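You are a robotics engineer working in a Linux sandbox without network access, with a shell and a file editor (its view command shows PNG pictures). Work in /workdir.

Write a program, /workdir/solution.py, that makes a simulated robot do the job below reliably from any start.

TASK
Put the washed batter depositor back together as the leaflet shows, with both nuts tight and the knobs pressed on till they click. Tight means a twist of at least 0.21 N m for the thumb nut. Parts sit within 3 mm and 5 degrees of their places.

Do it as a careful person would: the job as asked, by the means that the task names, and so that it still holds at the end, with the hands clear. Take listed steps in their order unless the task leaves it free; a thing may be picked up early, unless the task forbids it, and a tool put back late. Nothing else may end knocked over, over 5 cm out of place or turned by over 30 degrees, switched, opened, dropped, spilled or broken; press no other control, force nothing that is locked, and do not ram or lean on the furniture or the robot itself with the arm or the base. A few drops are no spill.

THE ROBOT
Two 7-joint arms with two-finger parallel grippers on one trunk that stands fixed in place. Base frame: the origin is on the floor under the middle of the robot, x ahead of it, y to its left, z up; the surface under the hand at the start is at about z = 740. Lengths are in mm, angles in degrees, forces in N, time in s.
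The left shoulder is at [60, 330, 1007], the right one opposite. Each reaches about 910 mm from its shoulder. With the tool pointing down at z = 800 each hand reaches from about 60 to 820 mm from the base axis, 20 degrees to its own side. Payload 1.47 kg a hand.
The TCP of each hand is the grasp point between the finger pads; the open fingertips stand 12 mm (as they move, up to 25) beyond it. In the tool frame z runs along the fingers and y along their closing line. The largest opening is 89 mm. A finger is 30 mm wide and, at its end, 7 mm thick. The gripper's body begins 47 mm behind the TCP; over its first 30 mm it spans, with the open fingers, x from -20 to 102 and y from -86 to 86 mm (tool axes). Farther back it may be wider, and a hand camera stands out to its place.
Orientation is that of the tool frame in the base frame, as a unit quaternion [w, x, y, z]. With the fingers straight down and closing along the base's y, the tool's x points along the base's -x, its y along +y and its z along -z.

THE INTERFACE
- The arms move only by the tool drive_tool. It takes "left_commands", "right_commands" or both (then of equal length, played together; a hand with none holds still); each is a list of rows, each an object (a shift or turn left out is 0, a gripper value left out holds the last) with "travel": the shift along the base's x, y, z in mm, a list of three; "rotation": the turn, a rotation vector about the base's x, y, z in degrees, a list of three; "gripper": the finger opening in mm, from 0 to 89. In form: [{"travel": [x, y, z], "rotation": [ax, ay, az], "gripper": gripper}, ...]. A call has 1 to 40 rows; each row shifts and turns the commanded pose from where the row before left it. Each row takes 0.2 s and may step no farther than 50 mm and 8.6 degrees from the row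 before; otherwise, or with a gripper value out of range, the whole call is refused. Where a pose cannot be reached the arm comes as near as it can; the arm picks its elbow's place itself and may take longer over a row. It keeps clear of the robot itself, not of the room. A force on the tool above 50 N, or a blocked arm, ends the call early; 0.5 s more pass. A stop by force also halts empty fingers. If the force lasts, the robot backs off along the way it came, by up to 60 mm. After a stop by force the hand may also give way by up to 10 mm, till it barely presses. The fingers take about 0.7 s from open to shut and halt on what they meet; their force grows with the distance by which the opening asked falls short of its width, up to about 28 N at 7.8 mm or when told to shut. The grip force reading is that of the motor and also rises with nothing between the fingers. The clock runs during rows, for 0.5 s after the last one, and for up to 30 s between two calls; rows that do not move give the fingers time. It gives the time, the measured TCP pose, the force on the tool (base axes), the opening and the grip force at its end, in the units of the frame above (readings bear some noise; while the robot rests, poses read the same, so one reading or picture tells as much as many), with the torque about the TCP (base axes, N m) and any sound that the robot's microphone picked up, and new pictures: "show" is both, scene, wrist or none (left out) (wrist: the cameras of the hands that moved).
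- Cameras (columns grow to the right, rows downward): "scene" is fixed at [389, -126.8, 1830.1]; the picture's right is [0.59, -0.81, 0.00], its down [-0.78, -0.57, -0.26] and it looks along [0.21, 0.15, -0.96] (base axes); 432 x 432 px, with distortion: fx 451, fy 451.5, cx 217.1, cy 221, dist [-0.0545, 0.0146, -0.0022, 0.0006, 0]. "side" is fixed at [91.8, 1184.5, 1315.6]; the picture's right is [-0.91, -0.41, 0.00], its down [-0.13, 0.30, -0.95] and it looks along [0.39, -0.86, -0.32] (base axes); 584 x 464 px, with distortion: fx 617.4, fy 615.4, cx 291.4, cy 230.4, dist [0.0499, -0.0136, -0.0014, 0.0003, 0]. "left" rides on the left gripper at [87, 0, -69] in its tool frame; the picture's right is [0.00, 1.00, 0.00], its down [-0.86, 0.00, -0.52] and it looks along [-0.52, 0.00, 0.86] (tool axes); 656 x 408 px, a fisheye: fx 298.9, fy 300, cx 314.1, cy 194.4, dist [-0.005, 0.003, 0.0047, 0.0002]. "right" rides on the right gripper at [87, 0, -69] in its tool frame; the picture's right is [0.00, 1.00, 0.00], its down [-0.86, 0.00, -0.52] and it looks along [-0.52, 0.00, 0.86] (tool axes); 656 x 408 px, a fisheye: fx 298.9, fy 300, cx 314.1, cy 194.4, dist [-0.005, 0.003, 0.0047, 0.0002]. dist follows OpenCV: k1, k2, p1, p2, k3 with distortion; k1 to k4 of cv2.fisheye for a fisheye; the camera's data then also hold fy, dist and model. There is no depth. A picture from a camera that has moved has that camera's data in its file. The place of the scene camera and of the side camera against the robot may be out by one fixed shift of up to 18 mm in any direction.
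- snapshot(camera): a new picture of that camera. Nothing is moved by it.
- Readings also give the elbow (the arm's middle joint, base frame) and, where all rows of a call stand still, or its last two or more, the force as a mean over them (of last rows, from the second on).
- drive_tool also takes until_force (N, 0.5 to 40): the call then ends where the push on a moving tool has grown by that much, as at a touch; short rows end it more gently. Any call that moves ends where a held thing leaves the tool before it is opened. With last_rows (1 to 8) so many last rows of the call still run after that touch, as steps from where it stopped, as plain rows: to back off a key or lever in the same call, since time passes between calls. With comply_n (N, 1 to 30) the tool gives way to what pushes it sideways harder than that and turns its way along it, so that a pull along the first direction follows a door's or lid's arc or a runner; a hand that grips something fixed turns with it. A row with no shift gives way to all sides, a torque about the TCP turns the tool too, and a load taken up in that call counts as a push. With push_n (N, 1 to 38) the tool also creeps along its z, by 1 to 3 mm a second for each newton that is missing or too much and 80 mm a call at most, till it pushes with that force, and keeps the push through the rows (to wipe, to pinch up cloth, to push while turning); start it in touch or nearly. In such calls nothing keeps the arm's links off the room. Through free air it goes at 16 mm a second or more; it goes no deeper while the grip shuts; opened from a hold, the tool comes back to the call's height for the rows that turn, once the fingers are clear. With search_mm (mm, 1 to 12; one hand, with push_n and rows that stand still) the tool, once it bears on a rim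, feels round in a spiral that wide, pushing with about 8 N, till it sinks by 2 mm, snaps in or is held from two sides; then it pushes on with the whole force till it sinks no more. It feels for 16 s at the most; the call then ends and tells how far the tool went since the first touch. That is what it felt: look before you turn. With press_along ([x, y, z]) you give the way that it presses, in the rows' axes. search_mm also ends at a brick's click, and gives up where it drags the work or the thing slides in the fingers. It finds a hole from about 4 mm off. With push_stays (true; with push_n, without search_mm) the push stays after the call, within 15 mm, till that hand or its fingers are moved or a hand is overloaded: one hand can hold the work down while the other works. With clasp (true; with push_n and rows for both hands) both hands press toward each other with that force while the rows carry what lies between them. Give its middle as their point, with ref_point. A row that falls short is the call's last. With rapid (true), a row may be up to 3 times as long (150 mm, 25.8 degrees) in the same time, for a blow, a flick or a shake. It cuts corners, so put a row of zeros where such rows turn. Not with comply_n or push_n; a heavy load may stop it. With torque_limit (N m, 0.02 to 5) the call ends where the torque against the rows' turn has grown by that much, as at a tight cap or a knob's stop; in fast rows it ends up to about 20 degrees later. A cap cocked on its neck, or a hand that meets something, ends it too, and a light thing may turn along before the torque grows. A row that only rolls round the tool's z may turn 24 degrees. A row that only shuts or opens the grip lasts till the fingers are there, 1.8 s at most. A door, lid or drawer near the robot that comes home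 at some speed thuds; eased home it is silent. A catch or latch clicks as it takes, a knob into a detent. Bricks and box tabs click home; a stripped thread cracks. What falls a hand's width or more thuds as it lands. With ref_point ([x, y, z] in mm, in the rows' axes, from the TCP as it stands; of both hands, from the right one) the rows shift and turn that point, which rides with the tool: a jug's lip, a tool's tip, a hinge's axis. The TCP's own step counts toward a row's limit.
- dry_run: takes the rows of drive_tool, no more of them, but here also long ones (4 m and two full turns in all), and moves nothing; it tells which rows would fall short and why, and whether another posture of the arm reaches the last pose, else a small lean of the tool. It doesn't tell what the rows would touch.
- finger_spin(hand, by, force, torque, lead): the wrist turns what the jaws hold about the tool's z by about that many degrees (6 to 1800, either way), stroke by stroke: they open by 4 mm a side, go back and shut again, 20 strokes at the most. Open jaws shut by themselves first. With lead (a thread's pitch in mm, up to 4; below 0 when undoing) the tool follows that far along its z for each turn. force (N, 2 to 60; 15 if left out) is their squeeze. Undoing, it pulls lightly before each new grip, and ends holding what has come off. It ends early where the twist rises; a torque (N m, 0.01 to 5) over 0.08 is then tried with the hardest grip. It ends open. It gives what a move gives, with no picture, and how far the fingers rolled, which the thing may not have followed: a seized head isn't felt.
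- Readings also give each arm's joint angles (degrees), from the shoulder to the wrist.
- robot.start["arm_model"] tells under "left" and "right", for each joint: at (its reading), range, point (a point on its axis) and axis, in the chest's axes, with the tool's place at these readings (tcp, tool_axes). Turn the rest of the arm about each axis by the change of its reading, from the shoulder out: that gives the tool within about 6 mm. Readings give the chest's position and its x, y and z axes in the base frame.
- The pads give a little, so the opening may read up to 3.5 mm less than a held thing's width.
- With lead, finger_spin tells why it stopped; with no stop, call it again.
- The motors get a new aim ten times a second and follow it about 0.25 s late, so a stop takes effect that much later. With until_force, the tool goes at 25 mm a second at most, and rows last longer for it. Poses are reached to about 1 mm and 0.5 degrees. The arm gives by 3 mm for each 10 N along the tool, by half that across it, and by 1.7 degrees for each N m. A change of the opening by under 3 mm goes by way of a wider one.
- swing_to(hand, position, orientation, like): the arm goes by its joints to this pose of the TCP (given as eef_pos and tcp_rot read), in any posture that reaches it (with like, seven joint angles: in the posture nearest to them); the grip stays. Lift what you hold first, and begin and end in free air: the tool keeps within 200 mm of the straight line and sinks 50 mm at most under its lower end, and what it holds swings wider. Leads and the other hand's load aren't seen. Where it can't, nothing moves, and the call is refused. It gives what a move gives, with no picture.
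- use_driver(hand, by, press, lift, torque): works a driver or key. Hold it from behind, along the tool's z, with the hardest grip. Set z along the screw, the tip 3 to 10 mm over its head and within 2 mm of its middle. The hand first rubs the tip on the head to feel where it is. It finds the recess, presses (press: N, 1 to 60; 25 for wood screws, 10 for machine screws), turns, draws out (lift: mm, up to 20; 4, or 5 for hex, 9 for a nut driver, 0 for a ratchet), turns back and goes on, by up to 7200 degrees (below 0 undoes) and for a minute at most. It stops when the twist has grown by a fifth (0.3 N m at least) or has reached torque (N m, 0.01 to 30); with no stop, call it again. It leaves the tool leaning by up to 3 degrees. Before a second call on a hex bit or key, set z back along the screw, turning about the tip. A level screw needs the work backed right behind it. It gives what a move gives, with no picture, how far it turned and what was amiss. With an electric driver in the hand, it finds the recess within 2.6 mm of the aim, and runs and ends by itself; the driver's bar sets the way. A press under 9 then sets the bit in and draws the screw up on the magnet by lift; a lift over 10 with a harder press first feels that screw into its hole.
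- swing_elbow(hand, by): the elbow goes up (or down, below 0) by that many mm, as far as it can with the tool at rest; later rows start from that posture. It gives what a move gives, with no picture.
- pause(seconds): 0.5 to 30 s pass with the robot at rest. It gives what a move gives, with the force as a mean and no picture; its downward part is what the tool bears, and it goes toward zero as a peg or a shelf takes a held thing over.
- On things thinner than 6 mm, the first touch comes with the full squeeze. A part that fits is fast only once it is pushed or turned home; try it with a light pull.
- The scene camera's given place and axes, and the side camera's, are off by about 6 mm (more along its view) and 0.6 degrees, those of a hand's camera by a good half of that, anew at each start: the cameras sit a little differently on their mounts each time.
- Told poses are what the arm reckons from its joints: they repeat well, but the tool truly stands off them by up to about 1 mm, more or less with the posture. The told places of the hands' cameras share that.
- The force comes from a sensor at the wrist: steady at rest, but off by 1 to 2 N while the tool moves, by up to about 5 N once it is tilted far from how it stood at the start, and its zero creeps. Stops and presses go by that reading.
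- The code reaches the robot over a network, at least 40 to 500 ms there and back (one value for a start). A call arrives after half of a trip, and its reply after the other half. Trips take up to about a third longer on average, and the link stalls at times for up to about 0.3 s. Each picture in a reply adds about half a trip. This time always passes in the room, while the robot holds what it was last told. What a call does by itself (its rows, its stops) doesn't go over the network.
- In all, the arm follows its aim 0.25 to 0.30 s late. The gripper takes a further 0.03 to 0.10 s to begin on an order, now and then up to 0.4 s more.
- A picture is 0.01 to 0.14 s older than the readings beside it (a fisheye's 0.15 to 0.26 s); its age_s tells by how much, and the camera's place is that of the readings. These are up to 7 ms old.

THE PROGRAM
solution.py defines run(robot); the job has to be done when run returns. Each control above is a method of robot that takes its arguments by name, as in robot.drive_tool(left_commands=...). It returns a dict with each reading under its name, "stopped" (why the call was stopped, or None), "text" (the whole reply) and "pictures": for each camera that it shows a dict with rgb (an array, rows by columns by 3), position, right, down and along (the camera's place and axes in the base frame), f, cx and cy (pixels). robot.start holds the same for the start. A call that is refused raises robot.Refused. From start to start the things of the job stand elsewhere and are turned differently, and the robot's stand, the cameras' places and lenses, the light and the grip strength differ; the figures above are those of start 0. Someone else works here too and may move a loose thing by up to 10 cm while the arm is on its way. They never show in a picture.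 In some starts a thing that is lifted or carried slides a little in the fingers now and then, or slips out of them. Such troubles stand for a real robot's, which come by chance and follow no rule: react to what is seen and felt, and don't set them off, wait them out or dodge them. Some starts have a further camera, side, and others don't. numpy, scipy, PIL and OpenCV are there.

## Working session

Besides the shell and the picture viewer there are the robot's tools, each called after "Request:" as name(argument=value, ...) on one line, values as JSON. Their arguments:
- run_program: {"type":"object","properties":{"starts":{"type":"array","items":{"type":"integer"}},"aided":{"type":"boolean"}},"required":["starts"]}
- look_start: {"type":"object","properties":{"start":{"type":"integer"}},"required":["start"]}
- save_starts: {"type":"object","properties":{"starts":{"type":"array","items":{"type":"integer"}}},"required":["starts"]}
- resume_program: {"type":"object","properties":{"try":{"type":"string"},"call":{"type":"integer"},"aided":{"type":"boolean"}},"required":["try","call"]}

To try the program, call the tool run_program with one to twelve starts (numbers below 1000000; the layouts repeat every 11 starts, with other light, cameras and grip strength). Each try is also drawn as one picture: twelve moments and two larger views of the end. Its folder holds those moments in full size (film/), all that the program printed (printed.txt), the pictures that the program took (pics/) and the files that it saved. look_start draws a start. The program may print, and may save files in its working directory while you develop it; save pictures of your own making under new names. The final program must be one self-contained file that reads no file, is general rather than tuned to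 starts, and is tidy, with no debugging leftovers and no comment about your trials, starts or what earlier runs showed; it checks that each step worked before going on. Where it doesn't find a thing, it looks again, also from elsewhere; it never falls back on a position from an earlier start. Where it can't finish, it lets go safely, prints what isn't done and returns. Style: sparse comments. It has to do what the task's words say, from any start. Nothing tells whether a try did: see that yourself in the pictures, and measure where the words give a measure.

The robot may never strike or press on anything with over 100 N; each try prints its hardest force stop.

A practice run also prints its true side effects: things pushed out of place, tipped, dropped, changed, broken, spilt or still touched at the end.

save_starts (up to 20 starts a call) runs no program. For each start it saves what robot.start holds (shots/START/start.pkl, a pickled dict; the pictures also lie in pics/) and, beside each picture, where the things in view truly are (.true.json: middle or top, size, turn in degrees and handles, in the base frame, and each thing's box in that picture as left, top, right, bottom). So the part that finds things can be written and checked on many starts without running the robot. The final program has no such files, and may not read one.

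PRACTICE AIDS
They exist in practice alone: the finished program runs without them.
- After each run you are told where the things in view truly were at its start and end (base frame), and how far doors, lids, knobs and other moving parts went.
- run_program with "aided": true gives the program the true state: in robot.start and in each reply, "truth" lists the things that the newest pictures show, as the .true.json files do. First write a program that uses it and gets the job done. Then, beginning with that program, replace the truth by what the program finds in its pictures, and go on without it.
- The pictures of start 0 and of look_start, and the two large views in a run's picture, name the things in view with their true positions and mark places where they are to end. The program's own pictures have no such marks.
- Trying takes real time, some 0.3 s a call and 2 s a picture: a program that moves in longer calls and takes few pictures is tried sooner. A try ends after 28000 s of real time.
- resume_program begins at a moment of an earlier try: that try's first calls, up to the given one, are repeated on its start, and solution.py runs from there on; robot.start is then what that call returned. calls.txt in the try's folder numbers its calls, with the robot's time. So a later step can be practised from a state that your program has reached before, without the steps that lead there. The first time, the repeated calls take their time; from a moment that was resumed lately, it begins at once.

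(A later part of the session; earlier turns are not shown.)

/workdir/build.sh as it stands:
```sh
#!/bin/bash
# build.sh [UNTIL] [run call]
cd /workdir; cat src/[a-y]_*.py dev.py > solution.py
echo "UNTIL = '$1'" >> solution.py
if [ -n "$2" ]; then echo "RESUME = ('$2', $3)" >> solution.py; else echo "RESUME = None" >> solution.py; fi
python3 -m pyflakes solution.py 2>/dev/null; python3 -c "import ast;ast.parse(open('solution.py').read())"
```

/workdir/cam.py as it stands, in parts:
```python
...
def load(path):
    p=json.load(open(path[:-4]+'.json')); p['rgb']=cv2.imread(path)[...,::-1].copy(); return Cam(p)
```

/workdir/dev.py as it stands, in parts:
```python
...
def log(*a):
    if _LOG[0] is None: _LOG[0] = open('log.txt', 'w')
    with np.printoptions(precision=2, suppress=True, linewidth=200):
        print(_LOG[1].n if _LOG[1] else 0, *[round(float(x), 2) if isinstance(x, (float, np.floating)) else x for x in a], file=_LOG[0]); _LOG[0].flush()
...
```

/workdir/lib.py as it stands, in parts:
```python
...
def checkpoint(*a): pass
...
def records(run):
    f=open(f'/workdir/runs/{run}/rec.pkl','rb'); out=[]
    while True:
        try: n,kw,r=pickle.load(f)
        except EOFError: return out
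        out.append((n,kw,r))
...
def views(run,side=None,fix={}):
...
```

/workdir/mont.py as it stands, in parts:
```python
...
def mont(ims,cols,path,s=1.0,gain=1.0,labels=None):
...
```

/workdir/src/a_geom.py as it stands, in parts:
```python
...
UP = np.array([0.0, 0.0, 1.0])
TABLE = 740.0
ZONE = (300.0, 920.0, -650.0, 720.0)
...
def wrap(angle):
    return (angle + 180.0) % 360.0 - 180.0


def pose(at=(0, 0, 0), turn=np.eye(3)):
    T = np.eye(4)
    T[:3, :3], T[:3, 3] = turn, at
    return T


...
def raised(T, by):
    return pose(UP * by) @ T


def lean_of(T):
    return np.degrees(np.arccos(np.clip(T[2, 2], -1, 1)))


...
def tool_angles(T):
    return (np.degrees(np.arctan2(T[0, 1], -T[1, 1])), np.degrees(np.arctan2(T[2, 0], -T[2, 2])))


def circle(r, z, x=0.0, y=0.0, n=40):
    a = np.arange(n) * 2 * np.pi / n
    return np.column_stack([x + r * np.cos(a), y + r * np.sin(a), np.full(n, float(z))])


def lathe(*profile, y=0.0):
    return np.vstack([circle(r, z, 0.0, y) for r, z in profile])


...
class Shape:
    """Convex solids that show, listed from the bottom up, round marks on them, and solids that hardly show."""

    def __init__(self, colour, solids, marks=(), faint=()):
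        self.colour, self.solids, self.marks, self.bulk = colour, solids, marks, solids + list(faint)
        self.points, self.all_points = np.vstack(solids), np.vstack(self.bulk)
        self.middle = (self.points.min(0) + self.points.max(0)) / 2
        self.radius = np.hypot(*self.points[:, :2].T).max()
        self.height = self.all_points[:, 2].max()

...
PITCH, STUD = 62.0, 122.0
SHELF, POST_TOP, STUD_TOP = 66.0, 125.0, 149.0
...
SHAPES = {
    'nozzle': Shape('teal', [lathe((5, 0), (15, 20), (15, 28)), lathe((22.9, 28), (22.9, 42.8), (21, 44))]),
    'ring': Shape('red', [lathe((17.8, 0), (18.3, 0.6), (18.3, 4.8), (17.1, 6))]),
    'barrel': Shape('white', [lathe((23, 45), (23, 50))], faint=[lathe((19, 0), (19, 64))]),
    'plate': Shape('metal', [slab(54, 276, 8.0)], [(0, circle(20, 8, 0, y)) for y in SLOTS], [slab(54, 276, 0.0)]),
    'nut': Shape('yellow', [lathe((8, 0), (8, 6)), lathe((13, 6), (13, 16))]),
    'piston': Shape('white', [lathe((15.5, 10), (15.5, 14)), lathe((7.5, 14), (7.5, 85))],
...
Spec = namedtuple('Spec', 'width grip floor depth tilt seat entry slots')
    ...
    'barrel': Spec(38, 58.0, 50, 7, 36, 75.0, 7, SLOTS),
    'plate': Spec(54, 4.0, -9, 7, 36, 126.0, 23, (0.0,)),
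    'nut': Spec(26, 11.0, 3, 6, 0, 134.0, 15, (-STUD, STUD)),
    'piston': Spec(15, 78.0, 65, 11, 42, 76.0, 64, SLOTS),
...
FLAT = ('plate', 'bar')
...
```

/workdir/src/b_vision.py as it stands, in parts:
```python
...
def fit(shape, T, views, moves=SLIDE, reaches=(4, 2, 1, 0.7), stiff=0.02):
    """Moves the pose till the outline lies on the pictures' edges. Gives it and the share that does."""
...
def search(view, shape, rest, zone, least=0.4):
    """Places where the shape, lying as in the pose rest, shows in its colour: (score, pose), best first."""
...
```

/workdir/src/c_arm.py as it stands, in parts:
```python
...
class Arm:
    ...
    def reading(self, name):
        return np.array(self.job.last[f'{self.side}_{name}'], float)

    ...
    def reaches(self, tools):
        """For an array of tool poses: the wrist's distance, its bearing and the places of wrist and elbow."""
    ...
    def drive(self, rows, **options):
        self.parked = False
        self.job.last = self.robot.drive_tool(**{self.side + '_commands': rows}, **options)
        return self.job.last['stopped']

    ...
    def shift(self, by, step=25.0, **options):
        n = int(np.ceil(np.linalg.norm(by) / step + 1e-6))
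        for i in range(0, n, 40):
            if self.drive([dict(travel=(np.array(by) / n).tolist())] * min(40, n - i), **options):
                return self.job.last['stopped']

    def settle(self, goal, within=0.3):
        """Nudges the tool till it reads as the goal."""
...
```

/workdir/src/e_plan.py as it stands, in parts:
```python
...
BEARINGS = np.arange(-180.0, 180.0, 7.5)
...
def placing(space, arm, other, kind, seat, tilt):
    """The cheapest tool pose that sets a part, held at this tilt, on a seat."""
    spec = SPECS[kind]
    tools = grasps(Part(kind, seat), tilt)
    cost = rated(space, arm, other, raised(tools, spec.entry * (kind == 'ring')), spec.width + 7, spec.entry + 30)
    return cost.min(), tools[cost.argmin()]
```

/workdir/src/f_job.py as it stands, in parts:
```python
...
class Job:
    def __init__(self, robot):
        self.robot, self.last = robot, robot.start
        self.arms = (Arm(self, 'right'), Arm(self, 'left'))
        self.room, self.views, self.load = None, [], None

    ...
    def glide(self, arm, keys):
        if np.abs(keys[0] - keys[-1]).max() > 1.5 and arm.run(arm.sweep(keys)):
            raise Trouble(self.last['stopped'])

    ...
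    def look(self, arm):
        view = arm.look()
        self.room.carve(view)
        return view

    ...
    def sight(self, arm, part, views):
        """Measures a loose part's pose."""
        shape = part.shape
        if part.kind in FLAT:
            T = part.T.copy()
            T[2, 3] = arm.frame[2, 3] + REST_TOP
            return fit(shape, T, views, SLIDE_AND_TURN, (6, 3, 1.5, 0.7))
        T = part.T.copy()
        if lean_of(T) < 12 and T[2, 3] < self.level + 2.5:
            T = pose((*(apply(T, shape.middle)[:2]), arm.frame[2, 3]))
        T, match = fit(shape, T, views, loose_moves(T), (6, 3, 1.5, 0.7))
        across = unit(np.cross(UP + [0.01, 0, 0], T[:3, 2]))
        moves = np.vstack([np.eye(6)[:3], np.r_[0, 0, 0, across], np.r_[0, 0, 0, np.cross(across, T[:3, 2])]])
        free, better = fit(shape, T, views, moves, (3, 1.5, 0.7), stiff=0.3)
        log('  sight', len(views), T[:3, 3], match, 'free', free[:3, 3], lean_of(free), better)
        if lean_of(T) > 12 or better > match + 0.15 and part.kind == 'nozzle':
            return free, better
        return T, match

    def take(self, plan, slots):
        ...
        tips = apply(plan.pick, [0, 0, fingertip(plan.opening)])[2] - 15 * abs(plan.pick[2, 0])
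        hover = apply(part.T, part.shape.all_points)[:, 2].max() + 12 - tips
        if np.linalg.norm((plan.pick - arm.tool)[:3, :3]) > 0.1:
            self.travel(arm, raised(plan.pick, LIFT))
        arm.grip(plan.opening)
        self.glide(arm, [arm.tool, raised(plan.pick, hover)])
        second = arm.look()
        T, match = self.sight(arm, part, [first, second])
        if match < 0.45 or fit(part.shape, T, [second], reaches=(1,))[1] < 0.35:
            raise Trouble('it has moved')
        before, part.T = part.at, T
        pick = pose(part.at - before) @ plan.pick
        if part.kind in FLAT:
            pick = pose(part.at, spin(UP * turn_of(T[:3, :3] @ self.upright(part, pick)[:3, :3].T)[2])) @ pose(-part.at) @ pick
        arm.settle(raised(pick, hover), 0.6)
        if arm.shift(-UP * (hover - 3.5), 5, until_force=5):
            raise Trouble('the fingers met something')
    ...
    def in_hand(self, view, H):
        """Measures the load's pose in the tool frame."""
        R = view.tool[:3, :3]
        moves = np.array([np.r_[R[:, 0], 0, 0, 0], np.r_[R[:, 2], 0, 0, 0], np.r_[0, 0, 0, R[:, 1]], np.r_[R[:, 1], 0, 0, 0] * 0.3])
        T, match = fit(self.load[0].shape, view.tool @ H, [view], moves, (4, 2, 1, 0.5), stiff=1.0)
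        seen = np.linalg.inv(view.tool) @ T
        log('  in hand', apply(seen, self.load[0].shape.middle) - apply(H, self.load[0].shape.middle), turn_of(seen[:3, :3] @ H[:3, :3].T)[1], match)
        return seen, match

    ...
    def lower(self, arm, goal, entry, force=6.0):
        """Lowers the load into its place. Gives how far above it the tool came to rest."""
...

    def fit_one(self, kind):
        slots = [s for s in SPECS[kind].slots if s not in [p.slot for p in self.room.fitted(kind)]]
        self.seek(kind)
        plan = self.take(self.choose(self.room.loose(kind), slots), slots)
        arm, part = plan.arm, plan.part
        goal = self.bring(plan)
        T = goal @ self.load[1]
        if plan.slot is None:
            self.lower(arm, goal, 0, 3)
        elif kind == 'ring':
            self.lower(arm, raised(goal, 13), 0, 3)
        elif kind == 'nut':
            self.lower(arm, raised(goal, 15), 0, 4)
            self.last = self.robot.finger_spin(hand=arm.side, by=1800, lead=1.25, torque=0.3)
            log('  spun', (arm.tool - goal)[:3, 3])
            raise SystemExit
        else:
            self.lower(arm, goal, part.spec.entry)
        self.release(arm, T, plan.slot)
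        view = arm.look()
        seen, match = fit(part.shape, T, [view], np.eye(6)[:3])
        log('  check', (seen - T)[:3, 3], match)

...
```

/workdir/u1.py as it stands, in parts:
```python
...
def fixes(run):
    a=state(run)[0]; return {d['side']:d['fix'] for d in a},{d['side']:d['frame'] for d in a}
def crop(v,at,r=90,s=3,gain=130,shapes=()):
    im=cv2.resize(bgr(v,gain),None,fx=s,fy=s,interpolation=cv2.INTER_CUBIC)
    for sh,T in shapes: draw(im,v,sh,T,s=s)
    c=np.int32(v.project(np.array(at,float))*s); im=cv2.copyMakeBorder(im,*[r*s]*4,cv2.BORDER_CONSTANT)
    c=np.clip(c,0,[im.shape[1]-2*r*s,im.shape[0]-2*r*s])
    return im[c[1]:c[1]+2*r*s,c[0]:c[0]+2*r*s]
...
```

View /workdir/v/a.png

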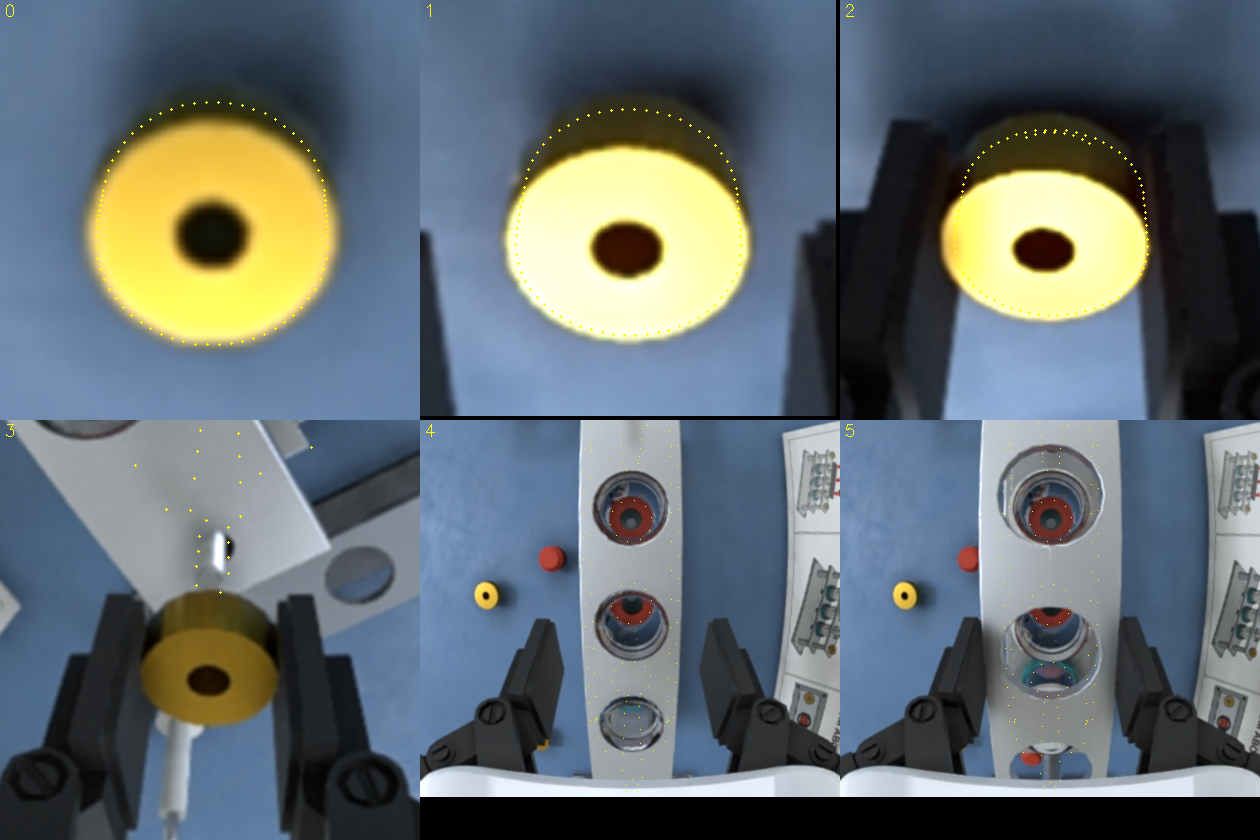

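View /workdir/runs/011_start2/film.png

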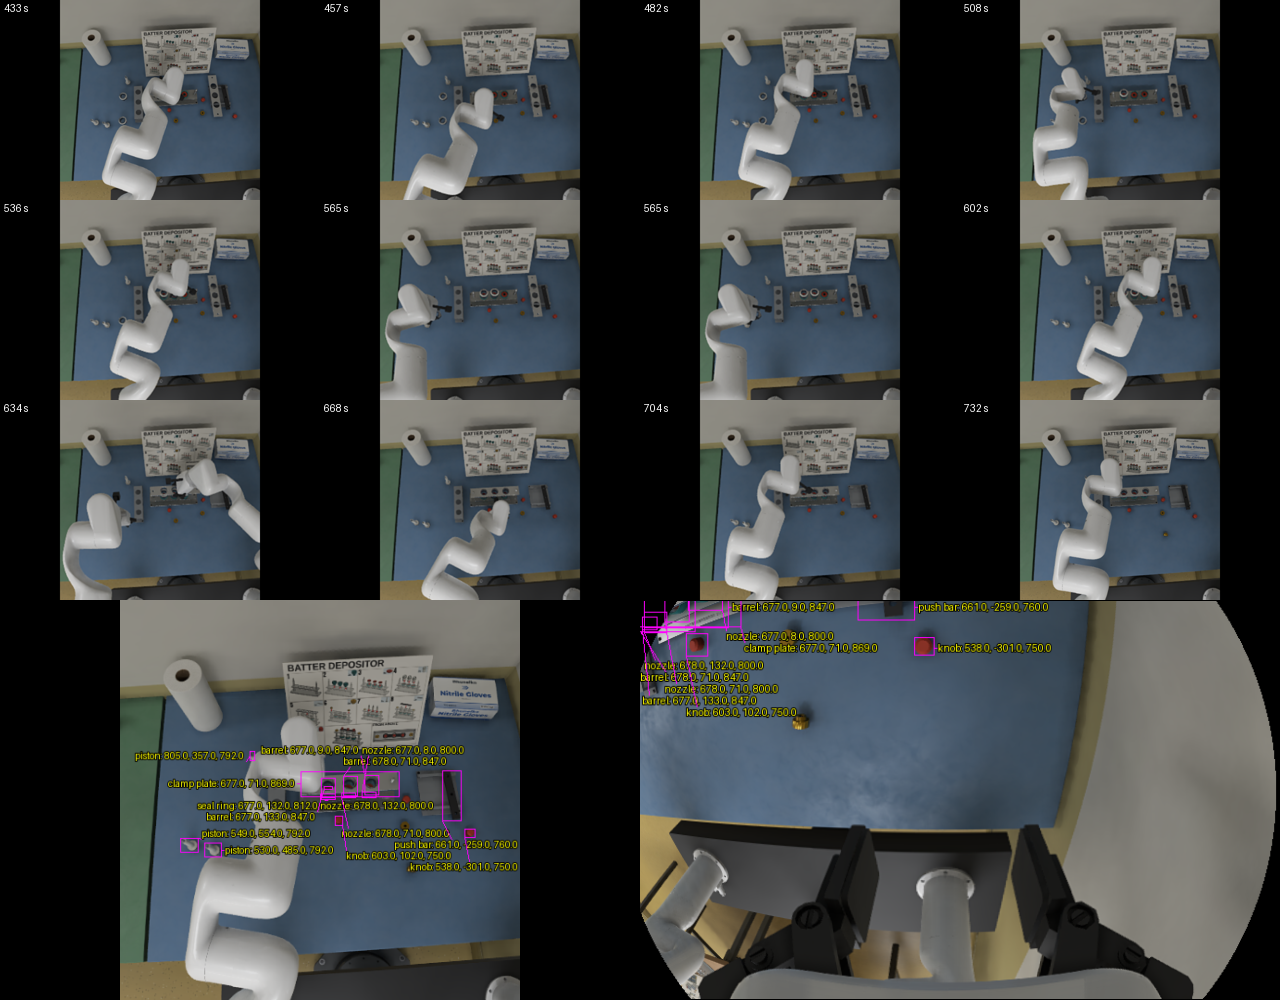

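```bash
cd /workdir && python3 - <<'E'
from u1 import *
im=cv2.imread('runs/011_start2/film.png'); a=cv2.resize(im[700:745,778:823],None,fx=9,fy=9,interpolation=cv2.INTER_CUBIC)
ims=[cv2.convertScaleAbs(a,alpha=1.8)]
run='009_start2'; fx,F=fixes(run); V={v.call:v for v in views(run,None,fx)}
for k in (23,17,42,147,150,174,177,205,208,183):
    if k not in V: continue
    for p in ((530,67.8,748),(575,-100,748)):
        pass
import itertools
c=[]
for k,v in V.items():
    for sc,T in search(v,SHAPES['nut'],pose(UP*740),ZONE,.4):
        d=v.eye-T[:3,3]; c.append((np.degrees(np.arctan2(d[2],np.hypot(*d[:2]))),np.linalg.norm(d),k,T))
c=[x for x in c if x[1]<330]; c.sort(key=lambda x:x[0])
for e,d,k,T in c[:5]:
    print(k,e,d,T[:3,3]); ims.append(crop(V[k],T[:3,3]+UP*8,25,8,220))
mont(ims,3,'v/a.png')
E
```

```text
177 33.72392968967518 218.83767329924507 [530.  70. 740.]
190 41.55607429600389 314.7414723924302 [ 567.5 -102.5  740. ]
200 44.344527395512074 329.0421705394584 [ 567.5 -102.5  740. ]
190 44.725486387685415 296.69092489061444 [530.   67.5 740. ]
200 47.5189878838983 311.8517356524944 [530.   67.5 740. ]
```

View /workdir/v/a.png

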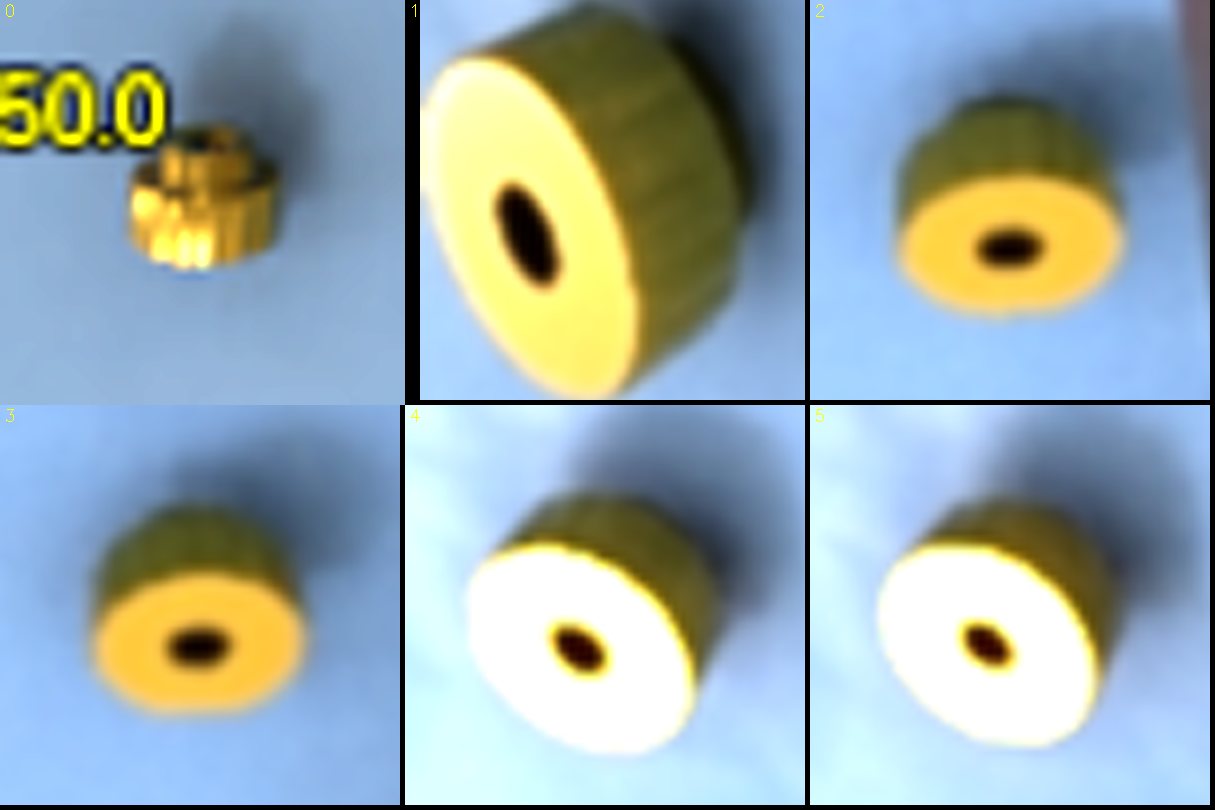

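```bash
cd /workdir && cat > u5.py <<'E'
from u1 import *
run='011_start2'; fx,F=fixes(run); V={v.call+228:v for v in views(run,None,fx)}
V0={v.call:v for v in views('009_start2',None,fx)}
hole=Shape(None,[lathe((4,0),(4,0.01))])
for name,vs in (('L',[V[348],V[351],V[356],V[359],V[333] ,V0[147],V0[42]]),):
  vs=[v for v in vs if v.side=='left']
  for r in (13.6,13.8,14,14.2):
    S=Shape(None,[lathe((r,0),(r,0.01))],[(0,circle(4,0))])
    T,m=fit(S,pose((530,67.8,757.5)),vs,np.eye(6)[:3],(3,2,1,.5)); print(r,T[:3,3],m)
  T,m=fit(hole,T,vs,np.eye(6)[:3],(1,.5)); print(T[:3,3],m)
ims=[]
for z0 in (5,7):
  N=Shape(None,[lathe((8,0),(8,z0)),lathe((14,z0),(14,18))],[(1,circle(4,18))]); T=pose((*T[:2,3],740))
  ims+=[crop(v,T[:3,3]+UP*10,r,s,230,[(N,T)]) for v,r,s in ((V0[177],34,6),(V0[190],25,8),(V[359],51,4))]
mont(ims,3,'v/a.png')
E
python3 u5.py
```

```text
13.6 [531.74  67.77 757.67] 0.9881154499151104
13.8 [531.65  67.8  757.51] 0.9269949066213922
14 [531.53  67.87 757.28] 0.6890756302521008
14.2 [531.43  67.95 756.96] 0.49411764705882355
[531.76  67.77 757.74] 0.9751332149200711
```

View /workdir/v/a.png

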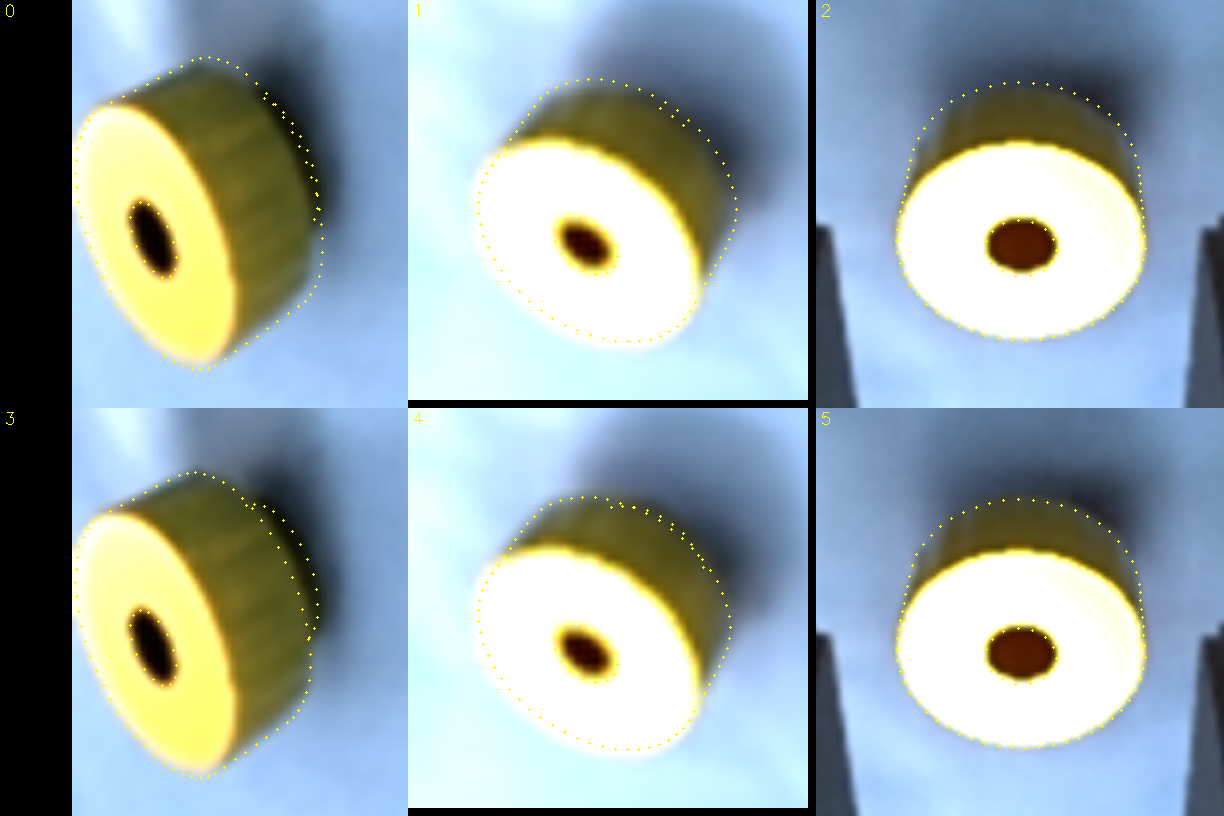

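```bash
cd /workdir && python3 - <<'E'
p='src/a_geom.py'; s=open(p).read()
s=s.replace('''    def __init__(self, colour, solids, marks=(), faint=()):
        self.colour, self.solids, self.marks, self.bulk = colour, solids, marks, solids + list(faint)
''','''    def __init__(self, colour, solids, marks=(), faint=(), face=None):
        self.colour, self.solids, self.marks, self.bulk = colour, solids, marks, solids + list(faint)
        self.face = face or self
''')
s=s.replace("Shape('yellow', [lathe((8, 0), (8, 6)), lathe((13, 6), (13, 16))]),","Shape('yellow', [lathe((8, 0), (8, 6)), lathe((13.6, 6.5), (13.6, 18))],\n                 face=Shape(None, [circle(13.6, 17.9)], [(0, circle(4, 17.9))])),")
s=s.replace("'nut': Spec(26, 11.0, 3, 6, 0, 134.0, 15, (-STUD, STUD))","'nut': Spec(28, 12.0, 3, 7, 0, 133.0, 16, (-STUD, STUD))")
s=s.replace("Spec(54, 4.0, -9, 7, 36, 126.0, 23, (0.0,))","Spec(54, 4.0, -9, 7, 36, 125.0, 24, (0.0,))")
open(p,'w').write(s)
p='src/f_job.py'; s=open(p).read()
s=s.replace("""        shape = part.shape
        if part.kind in FLAT:
            T = part.T.copy()""","""        shape = part.shape.face if lean_of(part.T) < 12 else part.shape
        if part.kind in FLAT:
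            T = part.T.copy()""")
s=s.replace("fit(part.shape, T, [second], reaches=(1,))","fit(part.shape.face, T, [second], reaches=(1,))")
s=s.replace("fit(self.load[0].shape, view.tool @ H,","fit(self.load[0].shape.face, view.tool @ H,")
s=s.replace("""            self.lower(arm, raised(goal, 15), 0, 4)
            self.last = self.robot.finger_spin(hand=arm.side, by=1800, lead=1.25, torque=0.3)
            log('  spun', (arm.tool - goal)[:3, 3])
            raise SystemExit
""","""            self.screw(arm, goal)
""")
s=s.replace("""    def fit_one(self""","""    def screw(self, arm, goal):
        top = raised(goal, 19)
        self.glide(arm, [arm.tool, top])
        arm.settle(top)
        arm.shift(-UP * 12, 1.0, until_force=4)
        log('  nut down', (arm.tool - goal)[:3, 3])
        checkpoint(self, 'nut down')
        arm.drive([dict(rotation=[0, 0, -10])] * 2, push_n=5, press_along=[0, 0, -1])
        for _ in range(3):
            arm.drive([dict(rotation=[0, 0, -15])] * 6, push_n=5, press_along=[0, 0, -1])
            log('  turned', (arm.tool - goal)[:3, 3], arm.reading('torque'), arm.reading('joint angles'))
        arm.shift(UP * 4, 0.7, until_force=4)
        log('  pulled', (arm.tool - goal)[:3, 3], arm.reading('torque'))
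        arm.look()
        raise SystemExit

    def fit_one(self""")
open(p,'w').write(s)
E
./build.sh piston 011_start2 344; tail -3 runs/011_start2/calls.txt; head -3 runs/011_start2/calls.txt
```

```text
378 711.8 s drive_tool
379 713.8 s drive_tool
380 732.2 s finger_spin
1 2.1 s drive_tool
2 8.0 s drive_tool
3 10.6 s drive_tool
```

```bash
cd /workdir && sed -i "/checkpoint(self, 'nut down')/d" src/f_job.py && ./build.sh piston 011_start2 344
```

```text
(no output)
```

Request:
resume_program(try="011_start2", call=344)

```text
start 2: the program ran to its end; ended at 710 s after 32 calls; force stops 1, the hardest at 52 N; side effects: dp nut1 is still touched; picture: runs/012_start2/film.png
truly, at the start (base frame, mm): nozzle middle [753.0, 189.0, 762.0], turned 102.0 degrees; seal ring middle [378.0, 209.0, 743.0], turned -127.0 degrees; barrel middle [698.0, 383.0, 772.0], turned -135.0 degrees; piston middle [549.0, 554.0, 792.0], turned 26.0 degrees; nozzle middle [783.0, 89.0, 762.0], turned -153.0 degrees; seal ring middle [498.0, -107.0, 743.0], turned 9.0 degrees; barrel middle [547.0, 385.0, 772.0], turned -9.0 degrees; piston middle [530.0, 485.0, 792.0], turned -10.0 degrees; nozzle middle [663.0, 471.0, 762.0], turned 110.0 degrees; seal ring middle [580.0, -43.0, 743.0], turned -78.0 degrees; barrel middle [564.0, 197.0, 772.0], turned 93.0 degrees; piston middle [805.0, 357.0, 792.0], turned 85.0 degrees; clamp plate middle [678.0, -192.0, 760.0], turned 0.0 degrees; push bar middle [661.0, -259.0, 760.0], turned 3.0 degrees; knob middle [603.0, 102.0, 750.0], turned 70.0 degrees; knob middle [538.0, -301.0, 750.0], turned 52.0 degrees
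truly, at the end (base frame, mm): nozzle middle [678.0, 132.0, 800.0], turned 132.0 degrees; seal ring middle [677.0, 132.0, 812.0], turned 103.0 degrees; barrel middle [678.0, 71.0, 847.0], turned -150.0 degrees; piston middle [549.0, 554.0, 792.0], turned 26.0 degrees; nozzle middle [677.0, 8.0, 800.0], turned 147.0 degrees; seal ring middle [678.0, 9.0, 812.0], turned 49.0 degrees; barrel middle [677.0, 9.0, 847.0], turned 43.0 degrees; piston middle [530.0, 485.0, 792.0], turned -10.0 degrees; nozzle middle [678.0, 71.0, 800.0], turned 73.0 degrees; seal ring middle [678.0, 71.0, 812.0], turned -80.0 degrees; barrel middle [677.0, 133.0, 847.0], turned 85.0 degrees; piston middle [805.0, 357.0, 792.0], turned 85.0 degrees; clamp plate middle [677.0, 71.0, 869.0], turned 90.0 degrees; push bar middle [661.0, -259.0, 760.0], turned 3.0 degrees; knob middle [603.0, 102.0, 750.0], turned 70.0 degrees; knob middle [538.0, -301.0, 750.0], turned 52.0 degrees
```

```bash
cd /workdir && cat > L <<'E'
#!/bin/bash
# L run [n]: brief log
r=$(ls -d runs/$1* | tail -1)
grep -v "^[0-9]*     " $r/log.txt | cut -c1-200 | tail -${2:-60}
E
cat > C <<'E'
#!/bin/bash
# C run from to: all lines for calls from..to
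r=$(ls -d runs/$1* | tail -1)
awk -v a=$2 -v b=${3:-99999} '$1+0>=a && $1+0<=b' $r/log.txt | sed -e 's/the force on the tool changed by as much as was asked; the commanded pose now lies on the row.s line, as far along as the tool got/TOUCH/g' -e 's/\["stopped in row[^"]*TOUCH"\]//' | cut -c1-330
E
chmod +x L C; ./C 012 344
```

```text
344 CHECKPOINT nut 0 651.5
344 plan nut [532.73  67.77 748.82] 0.0 left 0.7 [0. 0.] 39 122.0 [-120.    0.]
345     drive l 1  [470.1, 329.5, 1090.0] F [0.8, 0.3, 0.3] w 68.9 0.0 E 344  
346     drive r 14  [470.7, -329.2, 1090.4] F [-0.4, -0.5, 0.2] w 60.8 0.1 E -340  
347     drive l 11  [533.1, 67.0, 864.6] F [0.8, 0.5, 0.2] w 68.9 0.0 E 262  
348     drive l 2 {'show': 'wrist'} [533.2, 67.4, 864.8] F [0.7, 0.3, 0.3] w 68.9 0.1 E 262  
348   sight 1 [531.71  67.74 740.04] 1.0 free [531.14  67.84 738.92] 0.28 1.0
348 plan nut [531.71  67.74 749.04] 0.0 left 0.2 [0. 0.] 39 122.0 [-120.    0.]
349     drive l 1  [533.2, 67.4, 864.7] F [0.9, 0.1, 0.2] w 38.9 0.1 E 262  
350     drive l 4  [531.6, 68.0, 794.1] F [0.8, 0.5, 0.2] w 38.9 0.0 E 249  
351     drive l 2 {'show': 'wrist'} [531.6, 68.0, 794.2] F [0.8, 0.4, 0.1] w 38.9 0.0 E 248  
351   sight 2 [531.88  67.67 740.04] 1.0 free [531.13  67.73 739.09] 0.42 1.0
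352     drive l 5 {'until_force': 5} [531.9, 68.0, 773.2] F [0.9, 0.0, 0.0] w 38.9 0.2 E 245  
353     drive l 2  [531.4, 67.3, 770.8] F [0.9, 0.3, 0.0] w 38.9 0.1 E 244  
354     drive l 2  [532.2, 68.4, 769.6] F [0.8, 0.2, 0.3] w 38.9 0.1 E 245  
355     drive l 2  [532.1, 67.4, 769.2] F [0.9, 0.2, 0.4] w 38.9 0.1 E 244  
356     drive l 2  [531.9, 67.5, 770.4] F [0.9, 0.4, 0.2] w 38.9 0.1 E 244  
357     drive l 2  [532.2, 67.5, 769.5] F [0.9, 0.3, 0.3] w 38.9 0.1 E 245  
358     drive l 1  [532.2, 67.6, 769.5] F [1.0, 0.4, 0.4] w 27.7 27.1 E 245  
359     drive l 2 {'show': 'wrist'} [532.2, 67.6, 769.5] F [1.0, 0.5, 0.3] w 27.7 27.3 E 245  
359   grip nut 27.7 27.3 [1.  0.5 0.3]
359   in hand [ 0.11  0.14 -0.11] 0.15 1.0
360     drive l 4  [531.2, 68.1, 799.9] F [1.1, 0.8, -0.5] w 27.7 27.5 E 250  
361     drive l 6  [531.7, 68.1, 931.2] F [1.0, 0.5, -0.7] w 27.7 27.7 E 273  
362     drive l 18  [677.2, 192.5, 936.3] F [0.8, 0.6, -0.2] w 27.7 26.8 E 309  
363     drive l 2 {'show': 'wrist'} [677.1, 192.5, 936.3] F [0.8, 0.6, -0.3] w 27.7 27.6 E 309  
363   in hand [-0.01  0.02  0.07] 0.38 1.0
364     drive l 3  [676.2, 193.1, 921.1] F [0.9, 0.4, -0.6] w 27.7 27.6 E 310  
365     drive l 2  [677.5, 193.1, 921.0] F [0.9, 0.5, -0.3] w 27.7 27.3 E 311  
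366     drive l 2  [676.1, 192.2, 921.1] F [1.0, 0.4, -0.3] w 27.7 27.3 E 310  
367     drive l 2  [677.5, 193.1, 920.9] F [1.0, 0.2, -0.3] w 27.7 27.9 E 311  
368     drive l 2  [676.1, 192.3, 920.8] F [1.2, 0.5, -0.4] w 27.7 27.5 E 310  
369     drive l 2  [676.3, 193.2, 921.7] F [1.1, 0.4, -0.4] w 27.7 26.8 E 311  
370     drive l 13 {'until_force': 4} [677.2, 192.3, 913.3] F [1.4, -0.8, -0.5] w 27.7 27.2 E 311 stopped in row 11 (left hand): TOUCH 
370   nut down [ 0.47 -0.49 11.27]
371     drive l 2 {'push_n': 5, 'press_along': [0, 0, -1]} [678.1, 191.9, 910.3] F [2.9, -1.4, 1.3] w 27.7 26.9 E 317  
372     drive l 6 {'push_n': 5, 'press_along': [0, 0, -1]} [671.8, 195.0, 899.2] F [-2.0, 0.0, 1.3] w 26.9 25.2 E 393 stopped in row 6 (left hand): the force on the tool passed its limit at 52 N (the readings are from after the stop); the commanded pose is now the measured one ['stops so far: 1, the hardest at 52 N', 'stopped in
372   turned [-4.93  2.21 -2.83] [-0.44  0.26  0.06] [ -25.2   53.    62.9   75.2  -46.8   80.6 -176.4]
373     drive l 6 {'push_n': 5, 'press_along': [0, 0, -1]} [672.4, 195.9, 899.7] F [-0.6, 1.4, 2.8] w 26.9 25.6 E 421  ['stops so far: 1, the hardest at 52 N']
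373   turned [-4.33  3.11 -2.33] [-0.12  0.15  0.  ] [ -29.8   69.4   86.4   73.7  -70.3   94.8 -176.4]
374     drive l 6 {'push_n': 5, 'press_along': [0, 0, -1]} [672.4, 196.0, 899.7] F [-0.2, 2.9, 3.3] w 26.9 25.4 E 423  ['stops so far: 1, the hardest at 52 N']
374   turned [-4.33  3.21 -2.33] [-0.05  0.18  0.  ] [ -29.8   73.9   92.2   73.4  -76.1   98.9 -175.4]
375     drive l 6 {'until_force': 4} [672.4, 196.0, 899.8] F [1.5, 1.6, -0.4] w 26.9 25.6 E 424 stopped in row 6 (left hand): TOUCH ['stops so far: 1, the hardest at 52 N', "stopped in row 6 (left hand): TOUCH"]
375   pulled [-4.33  3.21 -2.23] [-0.05  0.21  0.03]
376     drive l 2 {'show': 'wrist'} [672.4, 195.9, 899.8] F [0.7, 2.9, 0.2] w 26.9 25.5 E 424  ['stops so far: 1, the hardest at 52 N']
376 exit
376 cpu 2.83
```

```bash
cd /workdir && python3 - <<'E'
p='src/e_plan.py'; s=open(p).read()
s=s.replace("""spec.width + 7, spec.entry + 30)
""","""spec.width + 7, spec.entry + 30)
    if kind == 'nut' and seat[2, 3] > TABLE + SHELF:
        cost += abs(wrap(BEARINGS + tool_angles(tools[0])[0] - BEARINGS[0] - arm.reaches(tools)[1] - 100)) / 10
""")
open(p,'w').write(s)
p='src/f_job.py'; s=open(p).read()
a=s.index("        arm.drive([dict(rotation=[0, 0, -10])] * 2"); b=s.index("    def fit_one")
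s=s[:a]+"""        for _ in range(2):
            arm.drive([dict(rotation=[0, 0, -15])] * 6, push_n=4, press_along=[0, 0, -1])
            log('  turned', (arm.tool - goal)[:3, 3], arm.reading('torque'), arm.reading('joint angles'))
        arm.shift(UP * 4, 0.7, until_force=3)
        log('  pulled', (arm.tool - goal)[:3, 3], arm.reading('torque'))
        for _ in range(4):
            view = arm.look()
            T, match = fit(SHAPES['nut'].face, arm.tool @ self.load[1], [view], np.eye(6)[2:3])
            log('  nut at', (T - goal @ self.load[1])[:3, 3], match)
            self.last = self.robot.finger_spin(hand=arm.side, by=900, lead=1.25, torque=0.3)
            log('  spun', (arm.tool - goal)[:3, 3], arm.reading('torque'), arm.reading('joint angles'), [k for k in self.last if not k.startswith(('left', 'right'))])
        arm.look()
        raise SystemExit

"""+s[b:]
open(p,'w').write(s)
E
./build.sh piston 011_start2 344
```

```text
(no output)
```

Request:
resume_program(try="011_start2", call=344)

```text
start 2: the program ran to its end; ended at 909 s after 35 calls; force stops 0; side effects: none; picture: runs/013_start2/film.png
truly, at the start (base frame, mm): nozzle middle [753.0, 189.0, 762.0], turned 102.0 degrees; seal ring middle [378.0, 209.0, 743.0], turned -127.0 degrees; barrel middle [698.0, 383.0, 772.0], turned -135.0 degrees; piston middle [549.0, 554.0, 792.0], turned 26.0 degrees; nozzle middle [783.0, 89.0, 762.0], turned -153.0 degrees; seal ring middle [498.0, -107.0, 743.0], turned 9.0 degrees; barrel middle [547.0, 385.0, 772.0], turned -9.0 degrees; piston middle [530.0, 485.0, 792.0], turned -10.0 degrees; nozzle middle [663.0, 471.0, 762.0], turned 110.0 degrees; seal ring middle [580.0, -43.0, 743.0], turned -78.0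 degrees; barrel middle [564.0, 197.0, 772.0], turned 93.0 degrees; piston middle [805.0, 357.0, 792.0], turned 85.0 degrees; clamp plate middle [678.0, -192.0, 760.0], turned 0.0 degrees; push bar middle [661.0, -259.0, 760.0], turned 3.0 degrees; knob middle [603.0, 102.0, 750.0], turned 70.0 degrees; knob middle [538.0, -301.0, 750.0], turned 52.0 degrees
truly, at the end (base frame, mm): nozzle middle [678.0, 132.0, 800.0], turned 132.0 degrees; seal ring middle [677.0, 132.0, 812.0], turned 103.0 degrees; barrel middle [678.0, 71.0, 847.0], turned -150.0 degrees; piston middle [549.0, 554.0, 792.0], turned 26.0 degrees; nozzle middle [677.0, 8.0, 800.0], turned 147.0 degrees; barrel middle [677.0, 9.0, 847.0], turned 43.0 degrees; piston middle [530.0, 485.0, 792.0], turned -10.0 degrees; nozzle middle [678.0, 71.0, 800.0], turned 73.0 degrees; barrel middle [677.0, 133.0, 847.0], turned 85.0 degrees; piston middle [805.0, 357.0, 792.0], turned 85.0 degrees; clamp plate middle [677.0, 71.0, 869.0], turned 90.0 degrees; push bar middle [661.0, -259.0, 760.0], turned 3.0 degrees; knob middle [603.0, 102.0, 750.0], turned 70.0 degrees; knob middle [538.0, -301.0, 750.0], turned 52.0 degrees; knob middle [656.0, -116.0, 750.0], turned 64.0 degrees; thumb nut middle [570.0, -100.0, 749.0], turned -81.0 degrees
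```

```bash
cd /workdir && ./C 013 362
```

```text
362     drive l 2  [677.4, 192.7, 921.3] F [0.9, 0.6, -0.5] w 27.7 27.5 E 264  
363     drive l 2  [676.7, 192.6, 920.5] F [0.9, 0.4, -0.6] w 27.7 27.6 E 265  
364     drive l 2  [675.7, 192.9, 921.4] F [0.9, 0.4, -0.7] w 27.7 28.0 E 264  
365     drive l 2  [677.1, 192.6, 920.0] F [0.7, 0.5, -0.4] w 27.7 27.7 E 265  
366     drive l 2  [676.9, 192.6, 921.7] F [0.8, 0.4, -0.5] w 27.7 27.7 E 265  
367     drive l 13 {'until_force': 4} [677.1, 192.1, 917.2] F [1.7, 0.3, 0.6] w 27.7 27.5 E 263 stopped in row 10 (left hand): TOUCH 
367   nut down [ 0.48 -0.74 15.29]
368     drive l 6 {'push_n': 4, 'press_along': [0, 0, -1]} [677.0, 192.2, 912.5] F [4.8, -1.5, 0.3] w 27.7 27.6 E 290  
368   turned [ 0.38 -0.64 10.59] [-0.15  0.11  0.  ] [10.1 34.2  3.3 78.7 -1.7 66.6 13.3]
369     drive l 6 {'push_n': 4, 'press_along': [0, 0, -1]} [677.4, 192.5, 910.2] F [3.8, -1.0, 2.7] w 27.2 26.9 E 316  
369   turned [ 0.78 -0.34  8.29] [-0.17  0.18  0.01] [ -0.8  35.9  18.7  78.1 -11.4  67.5 -71.2]
370     drive l 6 {'until_force': 3} [677.5, 192.6, 910.2] F [1.7, -0.6, 0.7] w 27.2 26.6 E 316 stopped in row 2 (left hand): TOUCH 
370   pulled [ 0.88 -0.24  8.29] [-0.09  0.12 -0.04]
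371     drive l 2 {'show': 'wrist'} [677.4, 192.6, 910.2] F [4.3, -0.7, -0.3] w 27.2 26.7 E 315  
371   nut at [0.95 0.11 6.58] 0.94
372     finge l 0 {'by': 900, 'lead': 1.25, 'torque': 0.3} [677.7, 192.1, 907.4] F [1.2, 0.6, 0.2] w 41.7 0.1 E 311  ['fingers rolled: 900.0', 'strokes: 7']
372   spun [ 1.08 -0.74  5.49] [-0.09  0.2  -0.01] [  0.9  36.8  16.7  76.6 -10.4  68.8 -72.1] ['stopped', 'text', 'clock', 'chest position', 'chest axes', 'fingers rolled', 'strokes', 'pictures']
373     drive l 2 {'show': 'wrist'} [677.7, 192.1, 907.4] F [1.2, 0.6, 0.0] w 41.7 0.1 E 311  
373   nut at [ 0.76 -0.22  4.1 ] 0.75
374     finge l 0 {'by': 900, 'lead': 1.25, 'torque': 0.3} [678.1, 190.8, 904.8] F [1.1, 0.6, 0.2] w 41.7 0.0 E 310  ['fingers rolled: 900.0', 'strokes: 7']
374   spun [ 1.48 -2.04  2.89] [-0.1   0.18 -0.02] [  1.1  37.5  16.4  75.6  -9.9  69.5 -71.9] ['stopped', 'text', 'clock', 'chest position', 'chest axes', 'fingers rolled', 'strokes', 'pictures']
375     drive l 2 {'show': 'wrist'} [678.1, 190.8, 904.8] F [1.3, 0.6, 0.2] w 41.7 0.1 E 310  
375   nut at [ 0.83 -1.69  2.49] 0.56
376     finge l 0 {'by': 900, 'lead': 1.25, 'torque': 0.3} [678.5, 191.2, 903.5] F [0.9, 0.5, 0.1] w 41.7 0.1 E 296  ['fingers rolled: 468.0', 'strokes: 9']
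376   spun [ 1.88 -1.64  1.59] [-0.08  0.14 -0.03] [  6.7  36.8   8.4  75.9  -4.9  68.7 -27.5] ['stopped', 'text', 'clock', 'chest position', 'chest axes', 'fingers rolled', 'strokes', 'pictures']
377     drive l 2 {'show': 'wrist'} [678.5, 191.2, 903.5] F [0.9, 0.7, 0.0] w 41.7 0.2 E 296  
377   nut at [ 1.09 -1.29  0.99] 0.64
378     finge l 0 {'by': 900, 'lead': 1.25, 'torque': 0.3} [677.8, 191.3, 903.5] F [1.1, 0.5, 0.1] w 41.7 0.1 E 298 the twist at the wrist rose to the torque asked for ['fingers rolled: 1.0', 'strokes: 2', 'stopped: the twist at the wrist rose to the torque asked for']
378   spun [ 1.18 -1.54  1.59] [-0.08  0.17 -0.01] [  6.3  36.4   9.1  76.7  -5.9  68.2 -31.7] ['stopped', 'text', 'clock', 'chest position', 'chest axes', 'fingers rolled', 'strokes', 'pictures']
379     drive l 2 {'show': 'wrist'} [677.8, 191.3, 903.5] F [1.0, 0.5, -0.1] w 41.7 0.0 E 298  
379 exit
379 cpu 3.53
```

```bash
cd /workdir && python3 - <<'E'
from u1 import *
run='013_start2'; R=records(run)
for n,kw,r in R:
    if n=='finger_spin': print(r['clock'],[l for l in r['text'].split('\n') if not l.startswith(('right','chest'))][-6:])
fx,F=fixes(run); V={v.call+344:v for v in views(run,None,fx)}
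N=SHAPES['nut']; S=F['left']@pose((0,122,133)); ims=[]
for k in (371,373,375,377,379):
    T,m=fit(N.face,raised(S,3),[V[k]],np.eye(6)[:3],(5,3,1.5,.7)); print(k,(T-S)[:3,3],m)
    ims.append(crop(V[k],S[:3,3]+UP*10,100,2,160,[(N.face,T)]))
mont(ims,3,'v/a.png')
E
```

```text
763.5 ['left_width: 41.7', 'left_grasp_force: 0.1', 'left_joint angles: [0.9, 36.8, 16.7, 76.6, -10.4, 68.8, -72.1]', 'left_elbow: [275.0, 311.9, 1211.7]', 'fingers rolled: 900.0', 'strokes: 7']
825.9 ['left_width: 41.7', 'left_grasp_force: 0.0', 'left_joint angles: [1.1, 37.5, 16.4, 75.6, -9.9, 69.5, -71.9]', 'left_elbow: [278.0, 310.8, 1209.1]', 'fingers rolled: 900.0', 'strokes: 7']
893.9 ['left_width: 41.7', 'left_grasp_force: 0.1', 'left_joint angles: [6.7, 36.8, 8.4, 75.9, -4.9, 68.7, -27.5]', 'left_elbow: [275.2, 296.9, 1210.8]', 'fingers rolled: 468.0', 'strokes: 9']
907.4 ['left_grasp_force: 0.1', 'left_joint angles: [6.3, 36.4, 9.1, 76.7, -5.9, 68.2, -31.7]', 'left_elbow: [273.0, 298.0, 1211.9]', 'fingers rolled: 1.0', 'strokes: 2', 'stopped: the twist at the wrist rose to the torque asked for']
371 [ 0.61 -0.47  7.25] 1.0
373 [0.58 0.03 3.85] 1.0
375 [0.63 0.15 0.86] 0.9117647058823529
377 [ 0.24 -0.38 -0.22] 0.8235294117647058
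379 [ 0.22 -0.33 -0.4 ] 0.8823529411764706
```

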